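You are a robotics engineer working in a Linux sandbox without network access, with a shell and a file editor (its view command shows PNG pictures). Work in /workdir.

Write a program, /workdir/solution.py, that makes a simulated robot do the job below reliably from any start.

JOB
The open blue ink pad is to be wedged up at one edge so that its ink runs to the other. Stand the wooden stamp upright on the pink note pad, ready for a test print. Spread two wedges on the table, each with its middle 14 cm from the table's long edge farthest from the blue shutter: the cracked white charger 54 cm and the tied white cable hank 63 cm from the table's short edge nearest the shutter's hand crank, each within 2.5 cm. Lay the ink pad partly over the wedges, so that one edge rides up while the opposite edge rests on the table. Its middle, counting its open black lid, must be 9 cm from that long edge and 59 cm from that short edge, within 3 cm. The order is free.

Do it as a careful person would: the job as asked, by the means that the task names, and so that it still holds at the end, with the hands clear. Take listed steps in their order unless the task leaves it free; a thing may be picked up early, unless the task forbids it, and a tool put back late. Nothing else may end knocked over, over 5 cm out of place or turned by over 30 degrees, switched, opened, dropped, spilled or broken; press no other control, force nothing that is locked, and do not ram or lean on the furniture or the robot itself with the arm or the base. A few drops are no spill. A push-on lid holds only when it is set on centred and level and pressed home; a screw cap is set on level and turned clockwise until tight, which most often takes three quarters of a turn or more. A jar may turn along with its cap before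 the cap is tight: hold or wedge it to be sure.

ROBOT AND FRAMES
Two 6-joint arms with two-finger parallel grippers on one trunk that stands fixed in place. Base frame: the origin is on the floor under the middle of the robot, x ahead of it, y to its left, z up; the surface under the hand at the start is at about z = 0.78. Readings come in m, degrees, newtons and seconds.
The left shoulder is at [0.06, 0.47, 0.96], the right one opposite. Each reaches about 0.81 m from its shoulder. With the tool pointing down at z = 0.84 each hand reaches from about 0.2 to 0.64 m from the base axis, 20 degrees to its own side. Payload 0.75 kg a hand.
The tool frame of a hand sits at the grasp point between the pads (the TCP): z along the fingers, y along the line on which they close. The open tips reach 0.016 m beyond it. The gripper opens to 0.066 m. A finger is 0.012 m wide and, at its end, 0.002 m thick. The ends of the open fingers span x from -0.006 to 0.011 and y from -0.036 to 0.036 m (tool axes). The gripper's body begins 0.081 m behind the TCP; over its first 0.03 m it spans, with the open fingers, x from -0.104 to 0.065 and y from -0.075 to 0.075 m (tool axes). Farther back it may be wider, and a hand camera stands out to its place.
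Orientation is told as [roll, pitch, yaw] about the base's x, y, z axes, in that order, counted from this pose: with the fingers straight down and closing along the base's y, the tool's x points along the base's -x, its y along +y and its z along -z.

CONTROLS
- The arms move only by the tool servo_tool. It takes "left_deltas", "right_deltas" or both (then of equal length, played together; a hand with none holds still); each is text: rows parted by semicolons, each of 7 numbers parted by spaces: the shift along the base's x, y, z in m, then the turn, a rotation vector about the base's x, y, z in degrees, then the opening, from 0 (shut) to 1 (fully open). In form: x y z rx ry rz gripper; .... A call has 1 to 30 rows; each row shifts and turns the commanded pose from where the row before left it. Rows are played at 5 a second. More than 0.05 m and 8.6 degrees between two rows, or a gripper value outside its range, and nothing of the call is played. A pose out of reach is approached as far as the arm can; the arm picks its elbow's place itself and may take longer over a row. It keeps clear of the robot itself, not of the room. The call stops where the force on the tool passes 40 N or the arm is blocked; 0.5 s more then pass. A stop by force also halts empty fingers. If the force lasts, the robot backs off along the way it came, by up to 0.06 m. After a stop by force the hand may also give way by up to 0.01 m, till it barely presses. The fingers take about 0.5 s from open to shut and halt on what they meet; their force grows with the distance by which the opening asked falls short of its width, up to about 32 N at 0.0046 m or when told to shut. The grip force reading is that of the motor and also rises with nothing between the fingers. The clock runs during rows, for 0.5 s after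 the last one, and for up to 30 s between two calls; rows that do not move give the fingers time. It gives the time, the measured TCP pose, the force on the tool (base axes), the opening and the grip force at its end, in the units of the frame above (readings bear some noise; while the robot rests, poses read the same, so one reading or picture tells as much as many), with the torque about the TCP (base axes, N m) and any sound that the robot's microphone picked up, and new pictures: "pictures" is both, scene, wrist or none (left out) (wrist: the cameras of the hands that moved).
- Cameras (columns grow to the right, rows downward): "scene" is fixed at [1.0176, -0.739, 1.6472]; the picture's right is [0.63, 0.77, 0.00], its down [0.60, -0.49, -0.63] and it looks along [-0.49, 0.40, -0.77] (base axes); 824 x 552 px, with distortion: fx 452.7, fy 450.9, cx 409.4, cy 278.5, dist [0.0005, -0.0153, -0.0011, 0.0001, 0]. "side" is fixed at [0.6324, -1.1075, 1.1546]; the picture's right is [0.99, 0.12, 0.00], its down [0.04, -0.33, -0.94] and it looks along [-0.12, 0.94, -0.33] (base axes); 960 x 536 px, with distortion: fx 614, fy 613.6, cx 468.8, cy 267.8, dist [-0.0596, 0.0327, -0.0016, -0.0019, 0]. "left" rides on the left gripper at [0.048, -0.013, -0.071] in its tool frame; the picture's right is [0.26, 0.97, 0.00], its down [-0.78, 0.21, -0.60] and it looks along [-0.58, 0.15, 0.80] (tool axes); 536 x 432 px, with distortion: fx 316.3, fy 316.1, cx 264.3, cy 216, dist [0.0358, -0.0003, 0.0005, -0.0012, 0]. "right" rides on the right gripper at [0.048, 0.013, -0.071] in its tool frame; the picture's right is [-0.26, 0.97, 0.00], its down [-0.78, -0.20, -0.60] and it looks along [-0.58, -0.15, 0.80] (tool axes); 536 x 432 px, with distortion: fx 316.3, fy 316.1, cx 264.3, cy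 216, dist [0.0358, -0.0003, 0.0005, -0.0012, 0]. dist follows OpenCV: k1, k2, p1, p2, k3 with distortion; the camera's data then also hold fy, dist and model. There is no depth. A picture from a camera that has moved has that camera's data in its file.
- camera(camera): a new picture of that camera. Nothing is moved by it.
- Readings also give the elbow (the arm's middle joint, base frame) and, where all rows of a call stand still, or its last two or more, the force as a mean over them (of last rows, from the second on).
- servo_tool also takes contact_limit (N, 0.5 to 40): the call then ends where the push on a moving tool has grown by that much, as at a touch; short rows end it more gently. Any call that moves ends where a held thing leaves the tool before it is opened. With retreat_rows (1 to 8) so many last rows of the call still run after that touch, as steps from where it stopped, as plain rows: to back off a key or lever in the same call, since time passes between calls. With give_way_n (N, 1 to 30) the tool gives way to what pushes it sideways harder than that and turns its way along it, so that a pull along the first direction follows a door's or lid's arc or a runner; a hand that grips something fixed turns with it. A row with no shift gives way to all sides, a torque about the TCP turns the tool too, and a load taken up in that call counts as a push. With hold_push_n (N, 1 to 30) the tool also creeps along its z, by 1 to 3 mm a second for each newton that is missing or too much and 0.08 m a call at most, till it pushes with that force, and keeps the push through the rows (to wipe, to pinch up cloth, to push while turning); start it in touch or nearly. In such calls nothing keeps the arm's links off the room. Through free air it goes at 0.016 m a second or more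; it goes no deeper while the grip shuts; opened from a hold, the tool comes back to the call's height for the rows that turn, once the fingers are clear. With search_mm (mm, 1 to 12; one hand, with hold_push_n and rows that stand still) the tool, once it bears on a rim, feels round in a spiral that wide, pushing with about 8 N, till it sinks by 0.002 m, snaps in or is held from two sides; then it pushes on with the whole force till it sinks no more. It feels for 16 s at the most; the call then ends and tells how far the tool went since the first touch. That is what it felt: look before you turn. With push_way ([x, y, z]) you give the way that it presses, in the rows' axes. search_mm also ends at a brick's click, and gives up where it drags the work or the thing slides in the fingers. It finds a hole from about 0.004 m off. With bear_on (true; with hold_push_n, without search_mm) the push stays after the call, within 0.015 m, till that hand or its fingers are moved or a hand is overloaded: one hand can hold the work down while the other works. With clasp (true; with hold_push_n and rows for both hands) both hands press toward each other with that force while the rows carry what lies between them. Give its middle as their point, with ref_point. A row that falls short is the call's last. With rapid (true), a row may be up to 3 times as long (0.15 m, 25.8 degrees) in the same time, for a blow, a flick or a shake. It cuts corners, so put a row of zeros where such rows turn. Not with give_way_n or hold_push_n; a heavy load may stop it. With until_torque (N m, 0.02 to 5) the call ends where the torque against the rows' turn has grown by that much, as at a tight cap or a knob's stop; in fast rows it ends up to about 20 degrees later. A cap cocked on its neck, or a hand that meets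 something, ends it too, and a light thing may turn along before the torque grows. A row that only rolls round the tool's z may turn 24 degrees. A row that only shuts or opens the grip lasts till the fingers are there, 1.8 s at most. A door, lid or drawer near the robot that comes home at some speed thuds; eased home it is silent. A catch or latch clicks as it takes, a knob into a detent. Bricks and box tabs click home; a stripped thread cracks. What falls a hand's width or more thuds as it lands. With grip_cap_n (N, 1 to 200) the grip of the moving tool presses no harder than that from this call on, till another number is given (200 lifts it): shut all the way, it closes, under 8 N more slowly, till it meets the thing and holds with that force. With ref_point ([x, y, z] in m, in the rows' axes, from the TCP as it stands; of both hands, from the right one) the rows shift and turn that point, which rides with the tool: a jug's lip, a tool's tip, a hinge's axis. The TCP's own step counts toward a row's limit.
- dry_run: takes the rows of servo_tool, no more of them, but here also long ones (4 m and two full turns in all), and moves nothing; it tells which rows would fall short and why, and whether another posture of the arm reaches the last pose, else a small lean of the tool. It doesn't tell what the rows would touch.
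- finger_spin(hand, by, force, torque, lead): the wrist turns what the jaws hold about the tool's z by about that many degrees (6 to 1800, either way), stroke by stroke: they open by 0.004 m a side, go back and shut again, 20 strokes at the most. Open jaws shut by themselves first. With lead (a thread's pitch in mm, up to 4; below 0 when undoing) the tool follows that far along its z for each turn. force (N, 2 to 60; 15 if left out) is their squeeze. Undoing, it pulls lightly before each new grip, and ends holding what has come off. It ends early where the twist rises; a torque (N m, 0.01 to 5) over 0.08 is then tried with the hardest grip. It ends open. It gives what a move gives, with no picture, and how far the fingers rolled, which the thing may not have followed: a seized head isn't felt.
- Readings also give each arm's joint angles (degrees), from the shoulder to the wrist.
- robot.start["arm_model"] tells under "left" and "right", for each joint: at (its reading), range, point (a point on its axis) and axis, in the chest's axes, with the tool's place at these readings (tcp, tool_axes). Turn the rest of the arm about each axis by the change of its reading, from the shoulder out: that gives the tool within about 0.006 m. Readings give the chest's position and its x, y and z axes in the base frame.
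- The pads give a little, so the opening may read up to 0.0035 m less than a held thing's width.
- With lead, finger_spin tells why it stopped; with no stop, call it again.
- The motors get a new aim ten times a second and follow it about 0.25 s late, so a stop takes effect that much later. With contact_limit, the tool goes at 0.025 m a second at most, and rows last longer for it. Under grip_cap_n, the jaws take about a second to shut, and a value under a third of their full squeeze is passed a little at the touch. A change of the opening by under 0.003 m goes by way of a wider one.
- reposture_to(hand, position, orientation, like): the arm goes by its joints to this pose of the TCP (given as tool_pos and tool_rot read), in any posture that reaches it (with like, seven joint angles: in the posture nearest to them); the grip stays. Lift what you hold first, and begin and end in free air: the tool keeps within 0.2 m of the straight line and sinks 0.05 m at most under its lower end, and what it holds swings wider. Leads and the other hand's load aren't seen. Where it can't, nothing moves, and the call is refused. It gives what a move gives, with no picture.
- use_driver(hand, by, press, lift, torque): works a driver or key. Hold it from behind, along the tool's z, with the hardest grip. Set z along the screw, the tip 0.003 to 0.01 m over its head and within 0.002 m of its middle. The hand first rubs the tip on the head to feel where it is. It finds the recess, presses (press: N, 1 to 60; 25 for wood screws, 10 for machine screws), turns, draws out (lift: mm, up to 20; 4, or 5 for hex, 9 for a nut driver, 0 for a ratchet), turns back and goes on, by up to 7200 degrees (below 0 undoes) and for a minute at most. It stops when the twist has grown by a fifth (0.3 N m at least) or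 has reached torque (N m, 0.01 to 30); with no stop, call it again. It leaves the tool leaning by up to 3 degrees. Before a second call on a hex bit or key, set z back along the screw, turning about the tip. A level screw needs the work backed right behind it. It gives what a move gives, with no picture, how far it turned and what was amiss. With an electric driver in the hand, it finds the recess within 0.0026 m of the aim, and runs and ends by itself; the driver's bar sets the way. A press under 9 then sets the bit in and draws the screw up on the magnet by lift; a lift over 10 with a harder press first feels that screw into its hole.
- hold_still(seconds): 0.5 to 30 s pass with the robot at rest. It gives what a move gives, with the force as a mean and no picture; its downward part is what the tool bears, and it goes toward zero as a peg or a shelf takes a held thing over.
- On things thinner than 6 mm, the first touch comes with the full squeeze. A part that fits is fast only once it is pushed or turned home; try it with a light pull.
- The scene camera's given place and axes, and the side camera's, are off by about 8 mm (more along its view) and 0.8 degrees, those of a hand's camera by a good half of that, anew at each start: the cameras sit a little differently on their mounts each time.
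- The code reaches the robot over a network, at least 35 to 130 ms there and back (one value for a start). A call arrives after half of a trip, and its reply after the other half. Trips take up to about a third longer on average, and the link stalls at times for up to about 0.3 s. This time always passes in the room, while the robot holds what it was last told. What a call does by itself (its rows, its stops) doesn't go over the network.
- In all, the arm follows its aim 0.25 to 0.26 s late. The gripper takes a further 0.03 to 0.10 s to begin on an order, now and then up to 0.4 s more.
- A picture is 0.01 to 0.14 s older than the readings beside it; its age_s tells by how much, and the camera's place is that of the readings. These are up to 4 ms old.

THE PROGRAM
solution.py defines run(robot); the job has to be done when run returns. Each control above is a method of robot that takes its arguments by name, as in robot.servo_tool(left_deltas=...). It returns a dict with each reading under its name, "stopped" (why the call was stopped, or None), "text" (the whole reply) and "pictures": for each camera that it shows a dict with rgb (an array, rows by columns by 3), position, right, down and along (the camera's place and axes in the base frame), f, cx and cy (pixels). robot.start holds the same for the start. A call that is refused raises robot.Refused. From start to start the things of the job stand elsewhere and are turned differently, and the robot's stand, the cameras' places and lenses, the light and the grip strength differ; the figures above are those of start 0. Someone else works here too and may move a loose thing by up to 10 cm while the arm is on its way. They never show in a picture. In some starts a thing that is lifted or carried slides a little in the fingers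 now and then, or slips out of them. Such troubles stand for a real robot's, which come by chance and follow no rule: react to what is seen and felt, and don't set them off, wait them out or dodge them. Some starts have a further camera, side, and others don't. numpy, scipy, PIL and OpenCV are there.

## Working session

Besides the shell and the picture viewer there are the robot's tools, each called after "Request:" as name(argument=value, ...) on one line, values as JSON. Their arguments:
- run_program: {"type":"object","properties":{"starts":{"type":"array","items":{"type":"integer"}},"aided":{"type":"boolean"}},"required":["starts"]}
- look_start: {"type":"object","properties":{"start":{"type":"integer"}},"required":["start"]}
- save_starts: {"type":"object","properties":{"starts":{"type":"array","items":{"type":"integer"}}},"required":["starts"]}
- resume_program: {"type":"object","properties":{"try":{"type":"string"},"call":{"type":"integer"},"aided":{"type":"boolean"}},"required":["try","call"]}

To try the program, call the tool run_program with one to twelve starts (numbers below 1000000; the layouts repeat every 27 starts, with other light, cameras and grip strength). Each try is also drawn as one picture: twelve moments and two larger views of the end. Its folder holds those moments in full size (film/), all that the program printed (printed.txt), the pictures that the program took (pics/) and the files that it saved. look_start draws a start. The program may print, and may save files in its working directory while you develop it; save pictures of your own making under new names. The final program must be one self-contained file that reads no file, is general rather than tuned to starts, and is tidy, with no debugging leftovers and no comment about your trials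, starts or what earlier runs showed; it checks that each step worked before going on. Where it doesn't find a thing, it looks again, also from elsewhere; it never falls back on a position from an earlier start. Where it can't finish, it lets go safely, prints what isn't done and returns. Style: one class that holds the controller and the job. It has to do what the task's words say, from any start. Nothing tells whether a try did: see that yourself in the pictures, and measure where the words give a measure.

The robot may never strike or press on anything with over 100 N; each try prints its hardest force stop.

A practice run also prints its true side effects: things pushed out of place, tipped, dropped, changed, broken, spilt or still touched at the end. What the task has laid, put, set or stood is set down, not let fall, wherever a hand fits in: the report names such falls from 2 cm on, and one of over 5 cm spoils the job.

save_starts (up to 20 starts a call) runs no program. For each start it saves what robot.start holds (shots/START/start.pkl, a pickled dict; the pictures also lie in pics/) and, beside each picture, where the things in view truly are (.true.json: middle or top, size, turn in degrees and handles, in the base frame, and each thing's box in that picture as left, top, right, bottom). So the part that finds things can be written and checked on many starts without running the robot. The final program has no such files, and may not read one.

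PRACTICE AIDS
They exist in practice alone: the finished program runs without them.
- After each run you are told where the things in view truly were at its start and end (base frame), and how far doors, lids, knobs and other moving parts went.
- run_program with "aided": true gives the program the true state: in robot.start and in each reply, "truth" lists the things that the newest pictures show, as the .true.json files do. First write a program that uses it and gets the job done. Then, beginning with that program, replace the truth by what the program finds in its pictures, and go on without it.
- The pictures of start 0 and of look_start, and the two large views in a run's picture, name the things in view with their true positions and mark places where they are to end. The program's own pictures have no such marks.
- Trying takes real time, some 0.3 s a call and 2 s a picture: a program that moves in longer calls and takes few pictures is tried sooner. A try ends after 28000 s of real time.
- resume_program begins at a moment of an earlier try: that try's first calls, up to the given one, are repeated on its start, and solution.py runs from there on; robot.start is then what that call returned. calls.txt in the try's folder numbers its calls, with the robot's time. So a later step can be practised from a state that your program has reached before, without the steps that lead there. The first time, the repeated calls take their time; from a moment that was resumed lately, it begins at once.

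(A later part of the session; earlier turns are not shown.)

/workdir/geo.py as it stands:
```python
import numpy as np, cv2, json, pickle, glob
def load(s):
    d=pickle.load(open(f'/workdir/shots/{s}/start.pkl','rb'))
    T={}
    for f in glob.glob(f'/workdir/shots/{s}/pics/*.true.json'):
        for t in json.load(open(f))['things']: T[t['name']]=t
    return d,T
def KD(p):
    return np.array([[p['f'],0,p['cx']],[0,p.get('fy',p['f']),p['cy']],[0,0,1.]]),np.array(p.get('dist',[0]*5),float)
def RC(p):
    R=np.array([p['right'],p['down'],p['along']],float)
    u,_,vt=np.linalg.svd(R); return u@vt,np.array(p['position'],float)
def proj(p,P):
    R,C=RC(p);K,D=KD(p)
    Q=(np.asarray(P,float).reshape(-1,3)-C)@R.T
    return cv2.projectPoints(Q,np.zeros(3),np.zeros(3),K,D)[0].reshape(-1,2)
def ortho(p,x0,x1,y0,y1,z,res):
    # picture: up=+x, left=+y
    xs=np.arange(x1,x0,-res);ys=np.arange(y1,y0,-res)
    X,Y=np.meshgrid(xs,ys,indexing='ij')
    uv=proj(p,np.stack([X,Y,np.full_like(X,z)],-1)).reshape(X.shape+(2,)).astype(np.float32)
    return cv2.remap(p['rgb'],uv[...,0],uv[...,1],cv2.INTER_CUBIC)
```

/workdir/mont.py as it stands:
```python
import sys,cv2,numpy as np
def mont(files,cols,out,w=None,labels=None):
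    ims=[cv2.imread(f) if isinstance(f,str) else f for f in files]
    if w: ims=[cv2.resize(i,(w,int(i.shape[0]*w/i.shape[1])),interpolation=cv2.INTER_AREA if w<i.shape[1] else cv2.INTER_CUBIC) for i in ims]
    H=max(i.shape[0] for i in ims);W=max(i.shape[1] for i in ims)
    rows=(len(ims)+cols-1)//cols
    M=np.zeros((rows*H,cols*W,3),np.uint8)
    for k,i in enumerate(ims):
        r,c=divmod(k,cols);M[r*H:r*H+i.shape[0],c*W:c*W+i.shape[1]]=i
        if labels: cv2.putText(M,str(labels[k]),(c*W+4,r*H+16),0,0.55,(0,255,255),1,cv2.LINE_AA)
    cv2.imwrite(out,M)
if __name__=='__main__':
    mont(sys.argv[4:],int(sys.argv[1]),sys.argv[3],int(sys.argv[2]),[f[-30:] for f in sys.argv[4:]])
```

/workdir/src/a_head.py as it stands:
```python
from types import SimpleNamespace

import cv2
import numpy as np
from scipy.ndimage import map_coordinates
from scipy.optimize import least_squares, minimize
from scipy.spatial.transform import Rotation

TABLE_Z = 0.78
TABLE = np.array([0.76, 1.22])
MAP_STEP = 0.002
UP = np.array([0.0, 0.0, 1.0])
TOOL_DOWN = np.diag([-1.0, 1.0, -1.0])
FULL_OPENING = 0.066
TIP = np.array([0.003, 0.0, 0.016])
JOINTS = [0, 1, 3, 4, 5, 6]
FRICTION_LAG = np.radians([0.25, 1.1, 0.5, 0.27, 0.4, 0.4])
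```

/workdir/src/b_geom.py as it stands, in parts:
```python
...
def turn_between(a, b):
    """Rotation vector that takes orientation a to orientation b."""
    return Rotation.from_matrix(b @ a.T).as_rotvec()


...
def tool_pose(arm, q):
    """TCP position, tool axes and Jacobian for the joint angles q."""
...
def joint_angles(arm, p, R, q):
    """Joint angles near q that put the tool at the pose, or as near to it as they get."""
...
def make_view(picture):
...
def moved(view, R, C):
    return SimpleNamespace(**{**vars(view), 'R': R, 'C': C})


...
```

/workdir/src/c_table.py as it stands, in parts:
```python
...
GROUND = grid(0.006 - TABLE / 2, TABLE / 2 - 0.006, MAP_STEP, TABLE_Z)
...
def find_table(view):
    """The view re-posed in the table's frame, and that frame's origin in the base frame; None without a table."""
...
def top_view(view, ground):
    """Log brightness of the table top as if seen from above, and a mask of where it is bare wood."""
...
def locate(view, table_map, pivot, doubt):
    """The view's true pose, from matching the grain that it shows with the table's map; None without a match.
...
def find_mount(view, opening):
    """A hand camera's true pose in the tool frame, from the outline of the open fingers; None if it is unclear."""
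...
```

View /workdir/v/a.png

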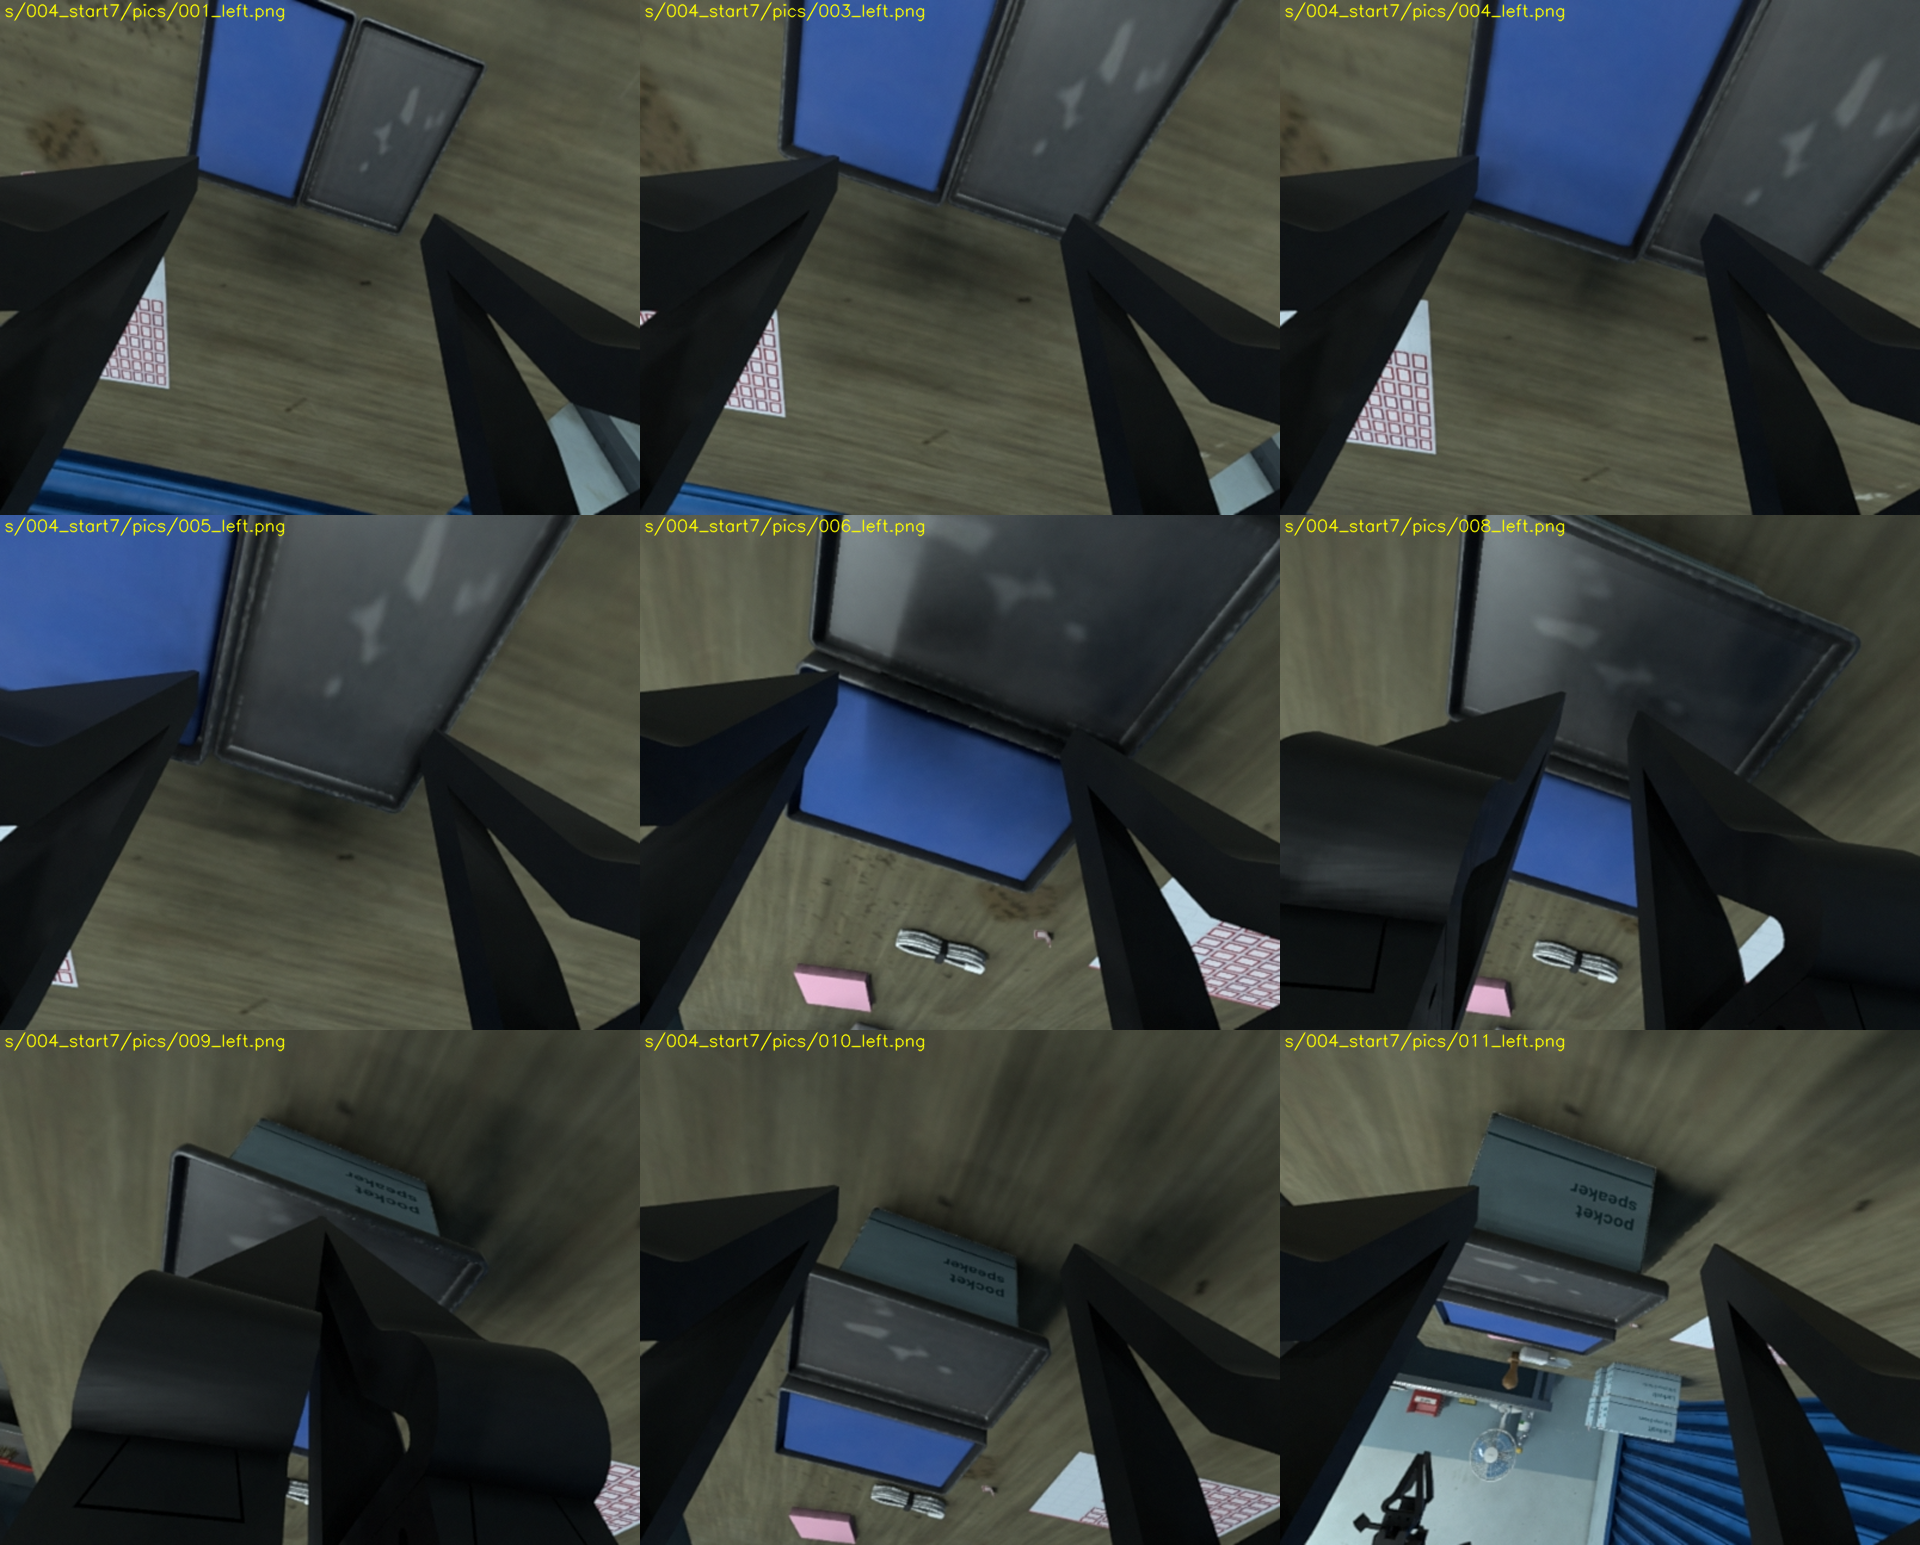

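```bash
cd /workdir && cat > exp/core.py <<'EOF'


class Core:
    def __init__(self, robot):
        self.robot = robot
        self.arms = [self.make_arm(name) for name in ('left', 'right')]
        self.take(robot.start)
        self.scene, centre = find_table(make_view(robot.start['pictures']['scene']))
        self.centre = centre
        self.map = top_view(self.scene, GROUND)
        for arm in self.arms:
            arm.shift = -centre
            view = make_view(robot.start['pictures'][arm.name])
            view = moved(view, arm.R.T @ view.R, (view.C - arm.p) @ arm.R)
            arm.mount = find_mount(view, arm.opening)
            arm.calibrated = arm.mount is not None
            arm.mount = arm.mount or view

    def make_arm(self, name):
        model, chest = self.robot.start['arm_model'][name], np.array(self.robot.start['chest position'])
        axes = np.array(model['axis'])[JOINTS]
        return SimpleNamespace(
            name=name, axes=axes / np.linalg.norm(axes, axis=1, keepdims=True), q0=np.radians(model['at'])[JOINTS],
            points=np.array(model['point'])[JOINTS] + chest, p0=np.array(model['tcp']) + chest,
            R0=Rotation.from_matrix(np.array(model['tool_axes']).T).as_matrix(), limits=np.radians(model['range'])[JOINTS],
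            lag=np.zeros(6), twist=np.eye(3), shift=np.zeros(3), grip=1.0)

    def take(self, reply):
        for arm in self.arms:
            arm.p = np.array(reply[f'{arm.name}_tool_pos'])
            arm.R = Rotation.from_euler('xyz', reply[f'{arm.name}_tool_rot'], degrees=True).as_matrix() @ TOOL_DOWN
            arm.q = joint_angles(arm, arm.p, arm.R, np.radians(reply[f'{arm.name}_joint angles'])[JOINTS])
            arm.opening = reply[f'{arm.name}_opening']
        self.reply = reply
        return reply

    def pose(self, arm):
        return arm.p + arm.shift, arm.twist @ arm.R

    def posture(self, arm, p, R):
        p, R = p - arm.shift, arm.twist.T @ R
        wrist = p - 0.2 * R[:, 2] - arm.points[1]
        heading = -np.arctan2(wrist[1], wrist[0])
        seed = np.array([heading, 0.0, 1.2, 0.0, 1.3, heading + np.arctan2(-R[0, 1], R[1, 1])])
        q = joint_angles(arm, p, R, seed)
        return (q + np.pi) % (2 * np.pi) - np.pi

    def play(self, arm, rows, **options):
        for first in range(0, len(rows), 30):
            text = ';'.join(' '.join(f'{v:.5f}' for v in (*row, arm.grip)) for row in rows[first:first + 30])
            reply = self.take(self.robot.servo_tool(**{f'{arm.name}_deltas': text}, **options))
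            if reply['stopped']:
                arm.lag = np.zeros(6)
                return False
        return True

    def move(self, arm, *poses, step=0.025, **options):
        q, rows = arm.q, []
        aim = tool_pose(arm, q + arm.lag)
        for p, R in poses:
            q_from, q_to = q, self.posture(arm, p, R)
            p_from, p_to = tool_pose(arm, q_from)[0], p - arm.shift
            count = int(max(np.linalg.norm(p_to - p_from), 0.28 * abs(q_to - q_from).max()) / step) + 1
            for share in np.arange(1, count + 1) / count:
                between = q_from + share * (q_to - q_from)
                ahead = joint_angles(arm, p_from + share * (p_to - p_from), tool_pose(arm, between)[1], between)
                arm.lag = np.clip(arm.lag + 15 * (ahead - q), -FRICTION_LAG, FRICTION_LAG)
                q, before, aim = ahead, aim, tool_pose(arm, ahead + arm.lag)
                row = np.r_[aim[0] - before[0], np.degrees(turn_between(before[1], aim[1]))]
                parts = int(max(np.linalg.norm(row[:3]) / 0.045, np.linalg.norm(row[3:]) / 8)) + 1
                rows += [row / parts] * parts
        return self.play(arm, rows + [np.zeros(6)], **options)

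    def settle(self, arm, p, R, within=0.0015):
        for k in range(4):
            at, axes = self.pose(arm)
            e = np.linalg.norm(at - p), np.linalg.norm(turn_between(axes, R))
            print('   settle', k, np.round((at - p) * 1000, 1), np.round(np.degrees(turn_between(R, axes)), 1))
            if e[0] < within and e[1] < 0.015:
                break
            self.move(arm, (p, R))

    def grip(self, arm, opening, **options):
        arm.grip = min(1.0, opening / FULL_OPENING)
        return self.play(arm, [np.zeros(6)] * 2, **options)

    def look(self, arm):
        view = make_view(self.robot.camera(camera=arm.name)['pictures'][arm.name])
        if not arm.calibrated and arm.grip == 1:
            mount = find_mount(moved(view, arm.mount.R, arm.mount.C), arm.opening)
            arm.mount, arm.calibrated = mount or arm.mount, mount is not None
        p, R = self.pose(arm)
        view = moved(view, R @ arm.mount.R, p + R @ arm.mount.C)
        found = locate(view, self.map, p, (0.05, 0.012))
        if found is None:
            print('   no match', view.memo.get('likeness'))
            return view
        R = found.R @ arm.mount.R.T
        arm.twist, arm.shift = R @ arm.R.T, found.C - R @ arm.mount.C - arm.p
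        print('   look', arm.calibrated, round(view.memo['likeness'], 2), 'twist', np.round(np.degrees(turn_between(np.eye(3), arm.twist)), 1), 'shift', np.round((arm.shift + self.centre) * 1000, 1))
        return found
EOF
cat > exp/e3.py <<'EOF'


def run(robot):
    c = Core(robot)
    T = {t['name']: t for t in robot.start['truth']}
    centre = np.r_[T['packing table']['top'][:2], 0]
    print('centre', c.centre, centre)
    pad = np.array(T['ink pad']['centre']) - centre
    arm = c.arms[0]
    def say(tag):
        r = c.reply
        print(tag, 'tip', np.round((c.pose(arm)[0] + c.pose(arm)[1] @ TIP - pad) * 1000 + (0, 0, 8), 1), 'op', r['left_opening'], 'ff', r['left_finger_force'], 'F', r['left_ft_force'], r['stopped'])
        for t in r.get('truth', []) or []:
            if t['name'] == 'ink pad': print('      pad', t['centre'], t['yaw'], t['tilt'])
    R = TOOL_DOWN
    def at(dx, dy, z): return pad + (dx, dy, z - 0.008) - R @ TIP
    c.move(arm, (at(0, 0, 0.1), R)); c.look(arm)
    c.move(arm, (at(0, 0, 0.04), R)); c.settle(arm, at(0, 0, 0.04), R); c.look(arm)
    c.settle(arm, at(0, 0, 0.04), R); say('hover')
    c.grip(arm, 0)
    for dy in (-0.02, 0.02):
        c.move(arm, (at(0, dy, 0.028), R)); c.settle(arm, at(0, dy, 0.028), R)
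        for k in range(3):
            c.play(arm, [np.zeros(6)] * 4, hold_push_n=2, **({'pictures': 'wrist'} if k == 2 else {})); say(f'probe {dy}')
        print(c.reply['text'])
        arm.lag = np.zeros(6)
        c.move(arm, (c.pose(arm)[0] + 0.025 * UP, R), step=0.01); say('up')
    c.grip(arm, 0.03)
    c.move(arm, (at(0, 0, 0.028), R)); c.settle(arm, at(0, 0, 0.028), R)
    c.play(arm, [np.zeros(6)] * 10, hold_push_n=2, pictures='wrist'); say('down')
    c.grip(arm, 0, pictures='wrist'); c.grip(arm, 0); say('shut')
    arm.lag = np.zeros(6)
    c.move(arm, (c.pose(arm)[0] + 0.02 * UP, R), step=0.005, pictures='both'); say('lift')
EOF
cat src/a_head.py src/b_geom.py src/c_table.py exp/core.py exp/e3.py > solution.py
cat > t10.py <<'EOF'
import solution as S, numpy as np, time
from geo import load
class Rb: pass
for s in range(0,40):
    d,T=load(s); r=Rb(); r.start=d
    t=time.time(); c=S.Core(r)
    a=c.arms[0]
    errs=[]
    for a in c.arms:
        q=c.posture(a,*c.pose(a)); errs.append(abs(q-a.q).max())
    out=[]
    for n in ('sticky notes','rubber stamp','ink pad'):
        if n in T:
            P=np.array(T[n]['centre'])
    print(s,np.round(c.centre[:2]-T['packing table']['top'][:2],3),[a.calibrated for a in c.arms],np.round(errs,4),round(time.time()-t,1))
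EOF
python3 t10.py
```

```text
0 [-0.004  0.003] [True, True] [0. 0.] 2.8
1 [0.002 0.011] [True, True] [0. 0.] 2.5
2 [ 0.002 -0.02 ] [True, False] [0. 0.] 2.4
3 [ 0.008 -0.005] [True, True] [0.     0.0001] 2.2
4 [-0.015  0.004] [True, True] [0. 0.] 2.6
5 [0.    0.004] [True, True] [0. 0.] 2.2
6 [0.002 0.004] [True, True] [0. 0.] 2.2
7 [0.01 0.  ] [True, True] [0. 0.] 2.4
8 [-0.    -0.013] [True, True] [0. 0.] 2.6
9 [-0.001 -0.002] [True, True] [0. 0.] 1.8
10 [-0.005  0.006] [True, True] [0. 0.] 1.6
11 [-0.002  0.   ] [True, True] [0. 0.] 1.7
12 [-0.003  0.007] [True, True] [0. 0.] 2.0
13 [ 0.001 -0.007] [True, True] [0. 0.] 2.3
14 [-0.005  0.002] [False, True] [0. 0.] 2.2
15 [-0.007 -0.001] [True, True] [0. 0.] 2.2
16 [-0.009  0.001] [True, True] [0. 0.] 2.2
17 [ 0.004 -0.012] [True, False] [0. 0.] 2.4
18 [ 0.007 -0.002] [True, True] [0. 0.] 2.4
19 [0.005 0.011] [True, True] [0. 0.] 2.4
20 [0.004 0.001] [True, True] [0. 0.] 2.4
21 [-0.01   0.003] [True, True] [0. 0.] 2.1
22 [ 0.005 -0.001] [True, True] [0. 0.] 2.3
23 [-0.009  0.001] [True, True] [0. 0.] 2.4
24 [0.003 0.012] [True, True] [0. 0.] 2.3
25 [ 0.008 -0.008] [True, True] [0. 0.] 2.4
26 [0.    0.011] [True, False] [0. 0.] 2.0
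27 [0.    0.001] [True, True] [0. 0.] 1.8
28 [0.001 0.008] [True, True] [0. 0.] 1.6
29 [0.001 0.001] [True, True] [0. 0.] 2.2
30 [0.002 0.011] [True, True] [0. 0.] 1.9
31 [-0.001  0.003] [True, True] [0. 0.] 2.1
32 [ 0.002 -0.   ] [True, True] [0. 0.] 1.7
33 [ 0.004 -0.007] [True, True] [0. 0.] 1.7
34 [-0.006  0.006] [True, True] [0. 0.] 1.6
35 [0.    0.003] [True, True] [0. 0.] 1.7
36 [ 0.002 -0.009] [True, True] [0. 0.] 1.9
37 [-0.009  0.001] [True, True] [0. 0.] 2.0
38 [-0.006  0.001] [True, True] [0. 0.] 1.9
39 [-0.001 -0.005] [True, True] [0. 0.] 1.9
```

Request:
run_program(starts=[7], aided=true)

```text
start 7: the program ran to its end; ended at 54 s after 39 calls; force stops 0; side effects: none; picture: runs/006_start7/film.png
truly, at the start (base frame, m): rubber stamp middle [0.475, -0.358, 0.819], turned -94.0 degrees; sticky notes middle [0.441, -0.126, 0.785], turned 106.0 degrees; cracked wall charger middle [0.513, -0.241, 0.793], turned 85.0 degrees; packing table top [0.63, 0.05, 0.78], turned -90.0 degrees; tied cable hank middle [0.519, 0.02, 0.788], turned -90.0 degrees; ink pad middle [0.45, 0.295, 0.849], turned 0.0 degrees; seal label middle [0.657, -0.232, 0.899], turned 94.0 degrees; seal end of the sealed speaker box marked f middle [0.661, -0.232, 0.903], turned to 90.0 degrees (shut 0.0, open 90.0); flap of the sealed speaker box marked f middle [0.658, -0.231, 0.874], turned to -0.0 degrees (shut 0.0, open 70.0); seal end of the loosely sealed speaker box middle [0.657, -0.321, 0.907], turned to 22.0 degrees (shut 0.0, open 90.0); seal label middle [0.655, -0.321, 0.899], turned 95.0 degrees; seal label middle [0.657, -0.229, 0.837], turned 97.0 degrees; flap of the loosely sealed speaker box middle [0.657, -0.322, 0.874], turned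 to -0.0 degrees (shut 0.0, open 70.0); flap of the unsealed speaker box middle [0.45, 0.23, 0.812], turned to 0.0 degrees (shut 0.0, open 70.0); flap of the sealed speaker box marked d middle [0.659, -0.23, 0.812], turned to 0.0 degrees (shut 0.0, open 70.0); seal label middle [0.657, -0.319, 0.837], turned 96.0 degrees
truly, at the end (base frame, m): rubber stamp middle [0.475, -0.358, 0.819], turned -94.0 degrees; sticky notes middle [0.441, -0.126, 0.785], turned 106.0 degrees; cracked wall charger middle [0.513, -0.241, 0.793], turned 85.0 degrees; packing table top [0.63, 0.05, 0.78], turned -90.0 degrees; tied cable hank middle [0.519, 0.02, 0.788], turned -90.0 degrees; ink pad middle [0.45, 0.295, 0.849], turned 0.0 degrees; unsealed speaker box middle [0.45, 0.295, 0.811], turned 0.0 degrees; flap of the unsealed speaker box middle [0.45, 0.23, 0.812], turned to 0.0 degrees (shut 0.0, open 70.0); curled stray label middle [0.588, 0.078, 0.78], turned 115.0 degrees; end of the label in the first column of the first  middle [0.692, 0.192, 0.781], turned to -0.0 degrees (shut 0.0, open 90.0); label sheet middle [0.656, 0.125, 0.78], turned -83.0 degrees; end of the label in the second column of the first middle [0.694, 0.178, 0.781], turned to -0.0 degrees (shut 0.0, open 90.0); label in the first column of the first row middle [0.701, 0.193, 0.781], turned -83.0 degrees; label in the second column of the first row middle [0.702, 0.179, 0.781], turned -83.0 degrees; end of the label in the third column of the first  middle [0.695, 0.165, 0.781], turned to -0.0 degrees (shut 0.0, open 90.0); end of the label in the first column of the second middle [0.711, 0.194, 0.781], turned to 0.0 degrees (shut 0.0, open 90.0)
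truly, parts that move: seal end of the sealed speaker box marked f turns from 0 (shut) to 90 (open) degrees: 90 at the start, 90 to 90 on the way, 90 at the end; flap of the sealed speaker box marked f turns from 0 (shut) to 70 (open) degrees: -0 at the start, -0 to -0 on the way, -0 at the end; seal end of the loosely sealed speaker box turns from 0 (shut) to 90 (open) degrees: 22 at the start, 22 to 22 on the way, 22 at the end; flap of the loosely sealed speaker box turns from 0 (shut) to 70 (open) degrees: -0 at the start, -0 to -0 on the way, -0 at the end; flap of the unsealed speaker box turns from 0 (shut) to 70 (open) degrees: 0 at the start, 0 to 0 on the way, 0 at the end; flap of the sealed speaker box marked d turns from 0 (shut) to 70 (open) degrees: 0 at the start, 0 to 0 on the way, 0 at the end; curled stray label end turns from 0 (shut) to 90 (open) degrees: -64 at the start, -64 to -64 on the way, -64 at the end; end of the label in the first column of the first  turns from 0 (shut) to 90 (open) degrees: -0 at the start, -0 to -0 on the way, -0 at the end
 1.2131]
right_tool_pos: [0.3676, -0.1987, 1.0016]
right_tool_rot: [-0.5, 0.4, 0.1]
right_ft_force: [-0.3, -0.1, 0.1]
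right_mean force: [0.01, -0.35, -0.06]
right_wrist_torque: [0.03, 0.03, -0.01]
right_opening: 0.0658
right_finger_force: 0.0
right_joint angles: [41.4, 11.0, 0.0, 87.0, -0.1, 82.7, 41.3]
right_elbow: [0.1509, -0.3909, 1.2427]
left joints allow a turn about the tool's z of: [200.0, -140.0]
chest position: [0.0003, -0.0, 0.96]
chest axes: [[1.0, 0.0, 0.0], [0.0, 1.0, 0.0], [0.0, 0.0, 1.0]]
up tip [  2.5 -18.7  45.3] op 0.0 ff 22.5 F [-0.2, 1.0, -9.4] None
      pad [0.45, 0.295, 0.849] 0.0 0
   settle 0 [ 0.8  2.4 -0.6] [-0.1 -0.  -0.1]
   settle 1 [-1.2 -1.8 -0.7] [ 0.2 -0.1  0.3]
   settle 2 [-0.1  0.3  1.1] [-0.2  0.2 -0.2]
probe 0.02 tip [ 1.3 20.7 29.5] op 0.0 ff 23.3 F [-0.7, -1.0, -1.0] None
      pad [0.45, 0.295, 0.849] 0.0 0
probe 0.02 tip [ 4.1 19.8 29.6] op 0.0 ff 22.6 F [4.8, -2.7, 4.0] None
      pad [0.45, 0.295, 0.849] 0.0 0
probe 0.02 tip [ 5.2 19.8 28.2] op 0.0 ff 22.4 F [3.5, -1.6, 4.6] None
      pad [0.45, 0.295, 0.849] 0.0 0
time_s: 38.8
left_tool_pos: [0.4602, 0.3141, 0.8844]
left_tool_rot: [2.7, -3.3, -4.3]
left_ft_force: [3.5, -1.6, 4.6]
left_mean force: [4.44, -2.62, 4.11]
left_wrist_torque: [0.17, 0.28, 0.04]
left_opening: 0.0
left_finger_force: 22.4
left_joint angles: [23.0, 19.4, 0.0, 98.3, -4.1, 60.1, 20.7]
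left_elbow: [0.2016, 0.4106, 1.2211]
right_tool_pos: [0.3675, -0.1987, 1.0016]
right_tool_rot: [-0.5, 0.4, 0.1]
right_ft_force: [-0.2, -1.5, -0.7]
right_mean force: [-0.22, 0.19, -0.1]
right_wrist_torque: [0.03, 0.03, -0.01]
right_opening: 0.0658
right_finger_force: 0.0
right_joint angles: [41.5, 11.0, 0.0, 87.0, -0.1, 82.7, 41.3]
right_elbow: [0.1509, -0.3909, 1.2427]
left joints allow a turn about the tool's z of: [190.0, -150.0]
chest position: [0.0003, -0.0, 0.96]
chest axes: [[1.0, 0.0, 0.0], [0.0, 1.0, 0.0], [0.0, 0.0, 1.0]]
up tip [ 2.9 21.1 46.7] op 0.0 ff 22.7 F [0.1, 0.3, -8.9] None
      pad [0.45, 0.295, 0.849] 0.0 0
   settle 0 [-0.6 -0.3 -5. ] [-0.1  0.1  0.4]
   settle 1 [ 1.2 -0.7  2.4] [ 0.4  0.2 -0.4]
   settle 2 [0.3 1.7 0.2] [-0.3 -0.3  0.9]
   settle 3 [-1.6  0.2  0.1] [ 0.1  0.2 -0.6]
down tip [ 6.2 -2.1 19.3] op 0.0301 ff 0.0 F [2.4, -1.4, 5.7] None
      pad [0.45, 0.295, 0.849] 0.0 0
shut tip [ 6.4 -2.1 18.5] op 0.0 ff 25.6 F [2.6, -1.8, 6.4] None
      pad [0.45, 0.295, 0.849] 0.0 0
lift tip [ 3.6  0.1 30.3] op 0.0 ff 25.1 F [-0.4, 1.1, -9.2] None
      pad [0.45, 0.295, 0.849] 0.0 0
```

```bash
cd /workdir && grep -v -E '^(right_|left_|chest|time_s|left joints)' runs/006_start7/printed.txt; cat runs/006_start7/calls.txt | tr '\n' ';'; ls runs/006_start7/pics/*.png; python3 mont.py 3 640 v/a.png $(ls runs/006_start7/pics/*left.png | tail -n +2)
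```

```text
centre [0.64029147 0.05030344 0.        ] [0.63 0.05 0.  ]
   look True 0.95 twist [-3.6  2.2  3.3] shift [ 8.5 -0.   2.1]
   settle 0 [-4.   0.6 -2.2] [0.2 0.5 0. ]
   settle 1 [1.9 1.6 1.1] [ 0.  -0.4 -0.4]
   settle 2 [-1.7 -1.4  0.8] [-0.1  0.2  0.4]
   settle 3 [ 1.2  1.4 -0.6] [ 0.2 -0.1 -0.2]
   look True 0.96 twist [-3.4  2.2  4.2] shift [7.9 1.2 0.8]
   settle 0 [-3.7  0.3 -3.9] [0.4 0.6 0.9]
   settle 1 [ 3.6 -0.3  4.5] [-0.6 -0.7  0.1]
   settle 2 [-3.6  0.3 -2.5] [ 0.8  0.5 -0.1]
   settle 3 [ 4.5 -0.5  2.4] [-0.6 -0.6  0.1]
hover tip [-1.9  0.6 38.1] op 0.0661 ff 0.0 F [12.6, -4.9, -1.5] None
      pad [0.45, 0.295, 0.849] 0.0 0
   settle 0 [ 1.6 -1.4 -1.6] [-0.4 -0.4  0.4]
   settle 1 [ 0.2 -0.1  1.6] [ 0.4  0.2 -0.4]
   settle 2 [ 0.1  1.5 -0.8] [-0.2 -0.2  0.6]
   settle 3 [-1.3 -1.7  0.1] [ 0.4  0.3 -1. ]
probe -0.02 tip [  1.7 -19.6  26.4] op 0.0 ff 22.5 F [13.3, -8.0, -1.0] None
      pad [0.45, 0.295, 0.849] 0.0 0
probe -0.02 tip [  2.9 -19.9  25. ] op 0.0 ff 22.6 F [9.6, -6.5, 0.8] None
      pad [0.45, 0.295, 0.849] 0.0 0
probe -0.02 tip [  3.7 -20.1  23.5] op 0.0 ff 23.0 F [6.5, -3.4, 3.2] None
      pad [0.45, 0.295, 0.849] 0.0 0
up tip [  2.5 -18.7  45.3] op 0.0 ff 22.5 F [-0.2, 1.0, -9.4] None
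      pad [0.45, 0.295, 0.849] 0.0 0
   settle 0 [ 0.8  2.4 -0.6] [-0.1 -0.  -0.1]
   settle 1 [-1.2 -1.8 -0.7] [ 0.2 -0.1  0.3]
   settle 2 [-0.1  0.3  1.1] [-0.2  0.2 -0.2]
probe 0.02 tip [ 1.3 20.7 29.5] op 0.0 ff 23.3 F [-0.7, -1.0, -1.0] None
      pad [0.45, 0.295, 0.849] 0.0 0
probe 0.02 tip [ 4.1 19.8 29.6] op 0.0 ff 22.6 F [4.8, -2.7, 4.0] None
      pad [0.45, 0.295, 0.849] 0.0 0
probe 0.02 tip [ 5.2 19.8 28.2] op 0.0 ff 22.4 F [3.5, -1.6, 4.6] None
      pad [0.45, 0.295, 0.849] 0.0 0
up tip [ 2.9 21.1 46.7] op 0.0 ff 22.7 F [0.1, 0.3, -8.9] None
      pad [0.45, 0.295, 0.849] 0.0 0
   settle 0 [-0.6 -0.3 -5. ] [-0.1  0.1  0.4]
   settle 1 [ 1.2 -0.7  2.4] [ 0.4  0.2 -0.4]
   settle 2 [0.3 1.7 0.2] [-0.3 -0.3  0.9]
   settle 3 [-1.6  0.2  0.1] [ 0.1  0.2 -0.6]
down tip [ 6.2 -2.1 19.3] op 0.0301 ff 0.0 F [2.4, -1.4, 5.7] None
      pad [0.45, 0.295, 0.849] 0.0 0
shut tip [ 6.4 -2.1 18.5] op 0.0 ff 25.6 F [2.6, -1.8, 6.4] None
      pad [0.45, 0.295, 0.849] 0.0 0
lift tip [ 3.6  0.1 30.3] op 0.0 ff 25.1 F [-0.4, 1.1, -9.2] None
      pad [0.45, 0.295, 0.849] 0.0 0
1 5.9 s servo_tool;2 6.0 s camera;3 9.0 s servo_tool;4 10.1 s servo_tool;5 11.1 s servo_tool;6 12.2 s servo_tool;7 13.2 s servo_tool;8 13.4 s camera;9 15.0 s servo_tool;10 16.1 s servo_tool;11 17.1 s servo_tool;12 18.2 s servo_tool;13 19.7 s servo_tool;14 20.8 s servo_tool;15 21.8 s servo_tool;16 22.9 s servo_tool;17 23.9 s servo_tool;18 25.0 s servo_tool;19 26.5 s servo_tool;20 27.9 s servo_tool;21 29.4 s servo_tool;22 31.1 s servo_tool;23 32.3 s servo_tool;24 33.4 s servo_tool;25 34.4 s servo_tool;26 35.9 s servo_tool;27 37.3 s servo_tool;28 38.8 s servo_tool;29 40.2 s servo_tool;30 41.5 s servo_tool;31 42.7 s servo_tool;32 43.8 s servo_tool;33 44.9 s servo_tool;34 45.9 s servo_tool;35 47.0 s servo_tool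;36 49.6 s servo_tool;37 50.9 s servo_tool;38 52.1 s servo_tool;39 54.0 s servo_tool;runs/006_start7/pics/000_left.png
runs/006_start7/pics/000_right.png
runs/006_start7/pics/000_scene.png
runs/006_start7/pics/000_side.png
runs/006_start7/pics/003_left.png
runs/006_start7/pics/010_left.png
runs/006_start7/pics/025_left.png
runs/006_start7/pics/034_left.png
runs/006_start7/pics/044_left.png
runs/006_start7/pics/045_left.png
runs/006_start7/pics/048_left.png
runs/006_start7/pics/048_scene.png
```

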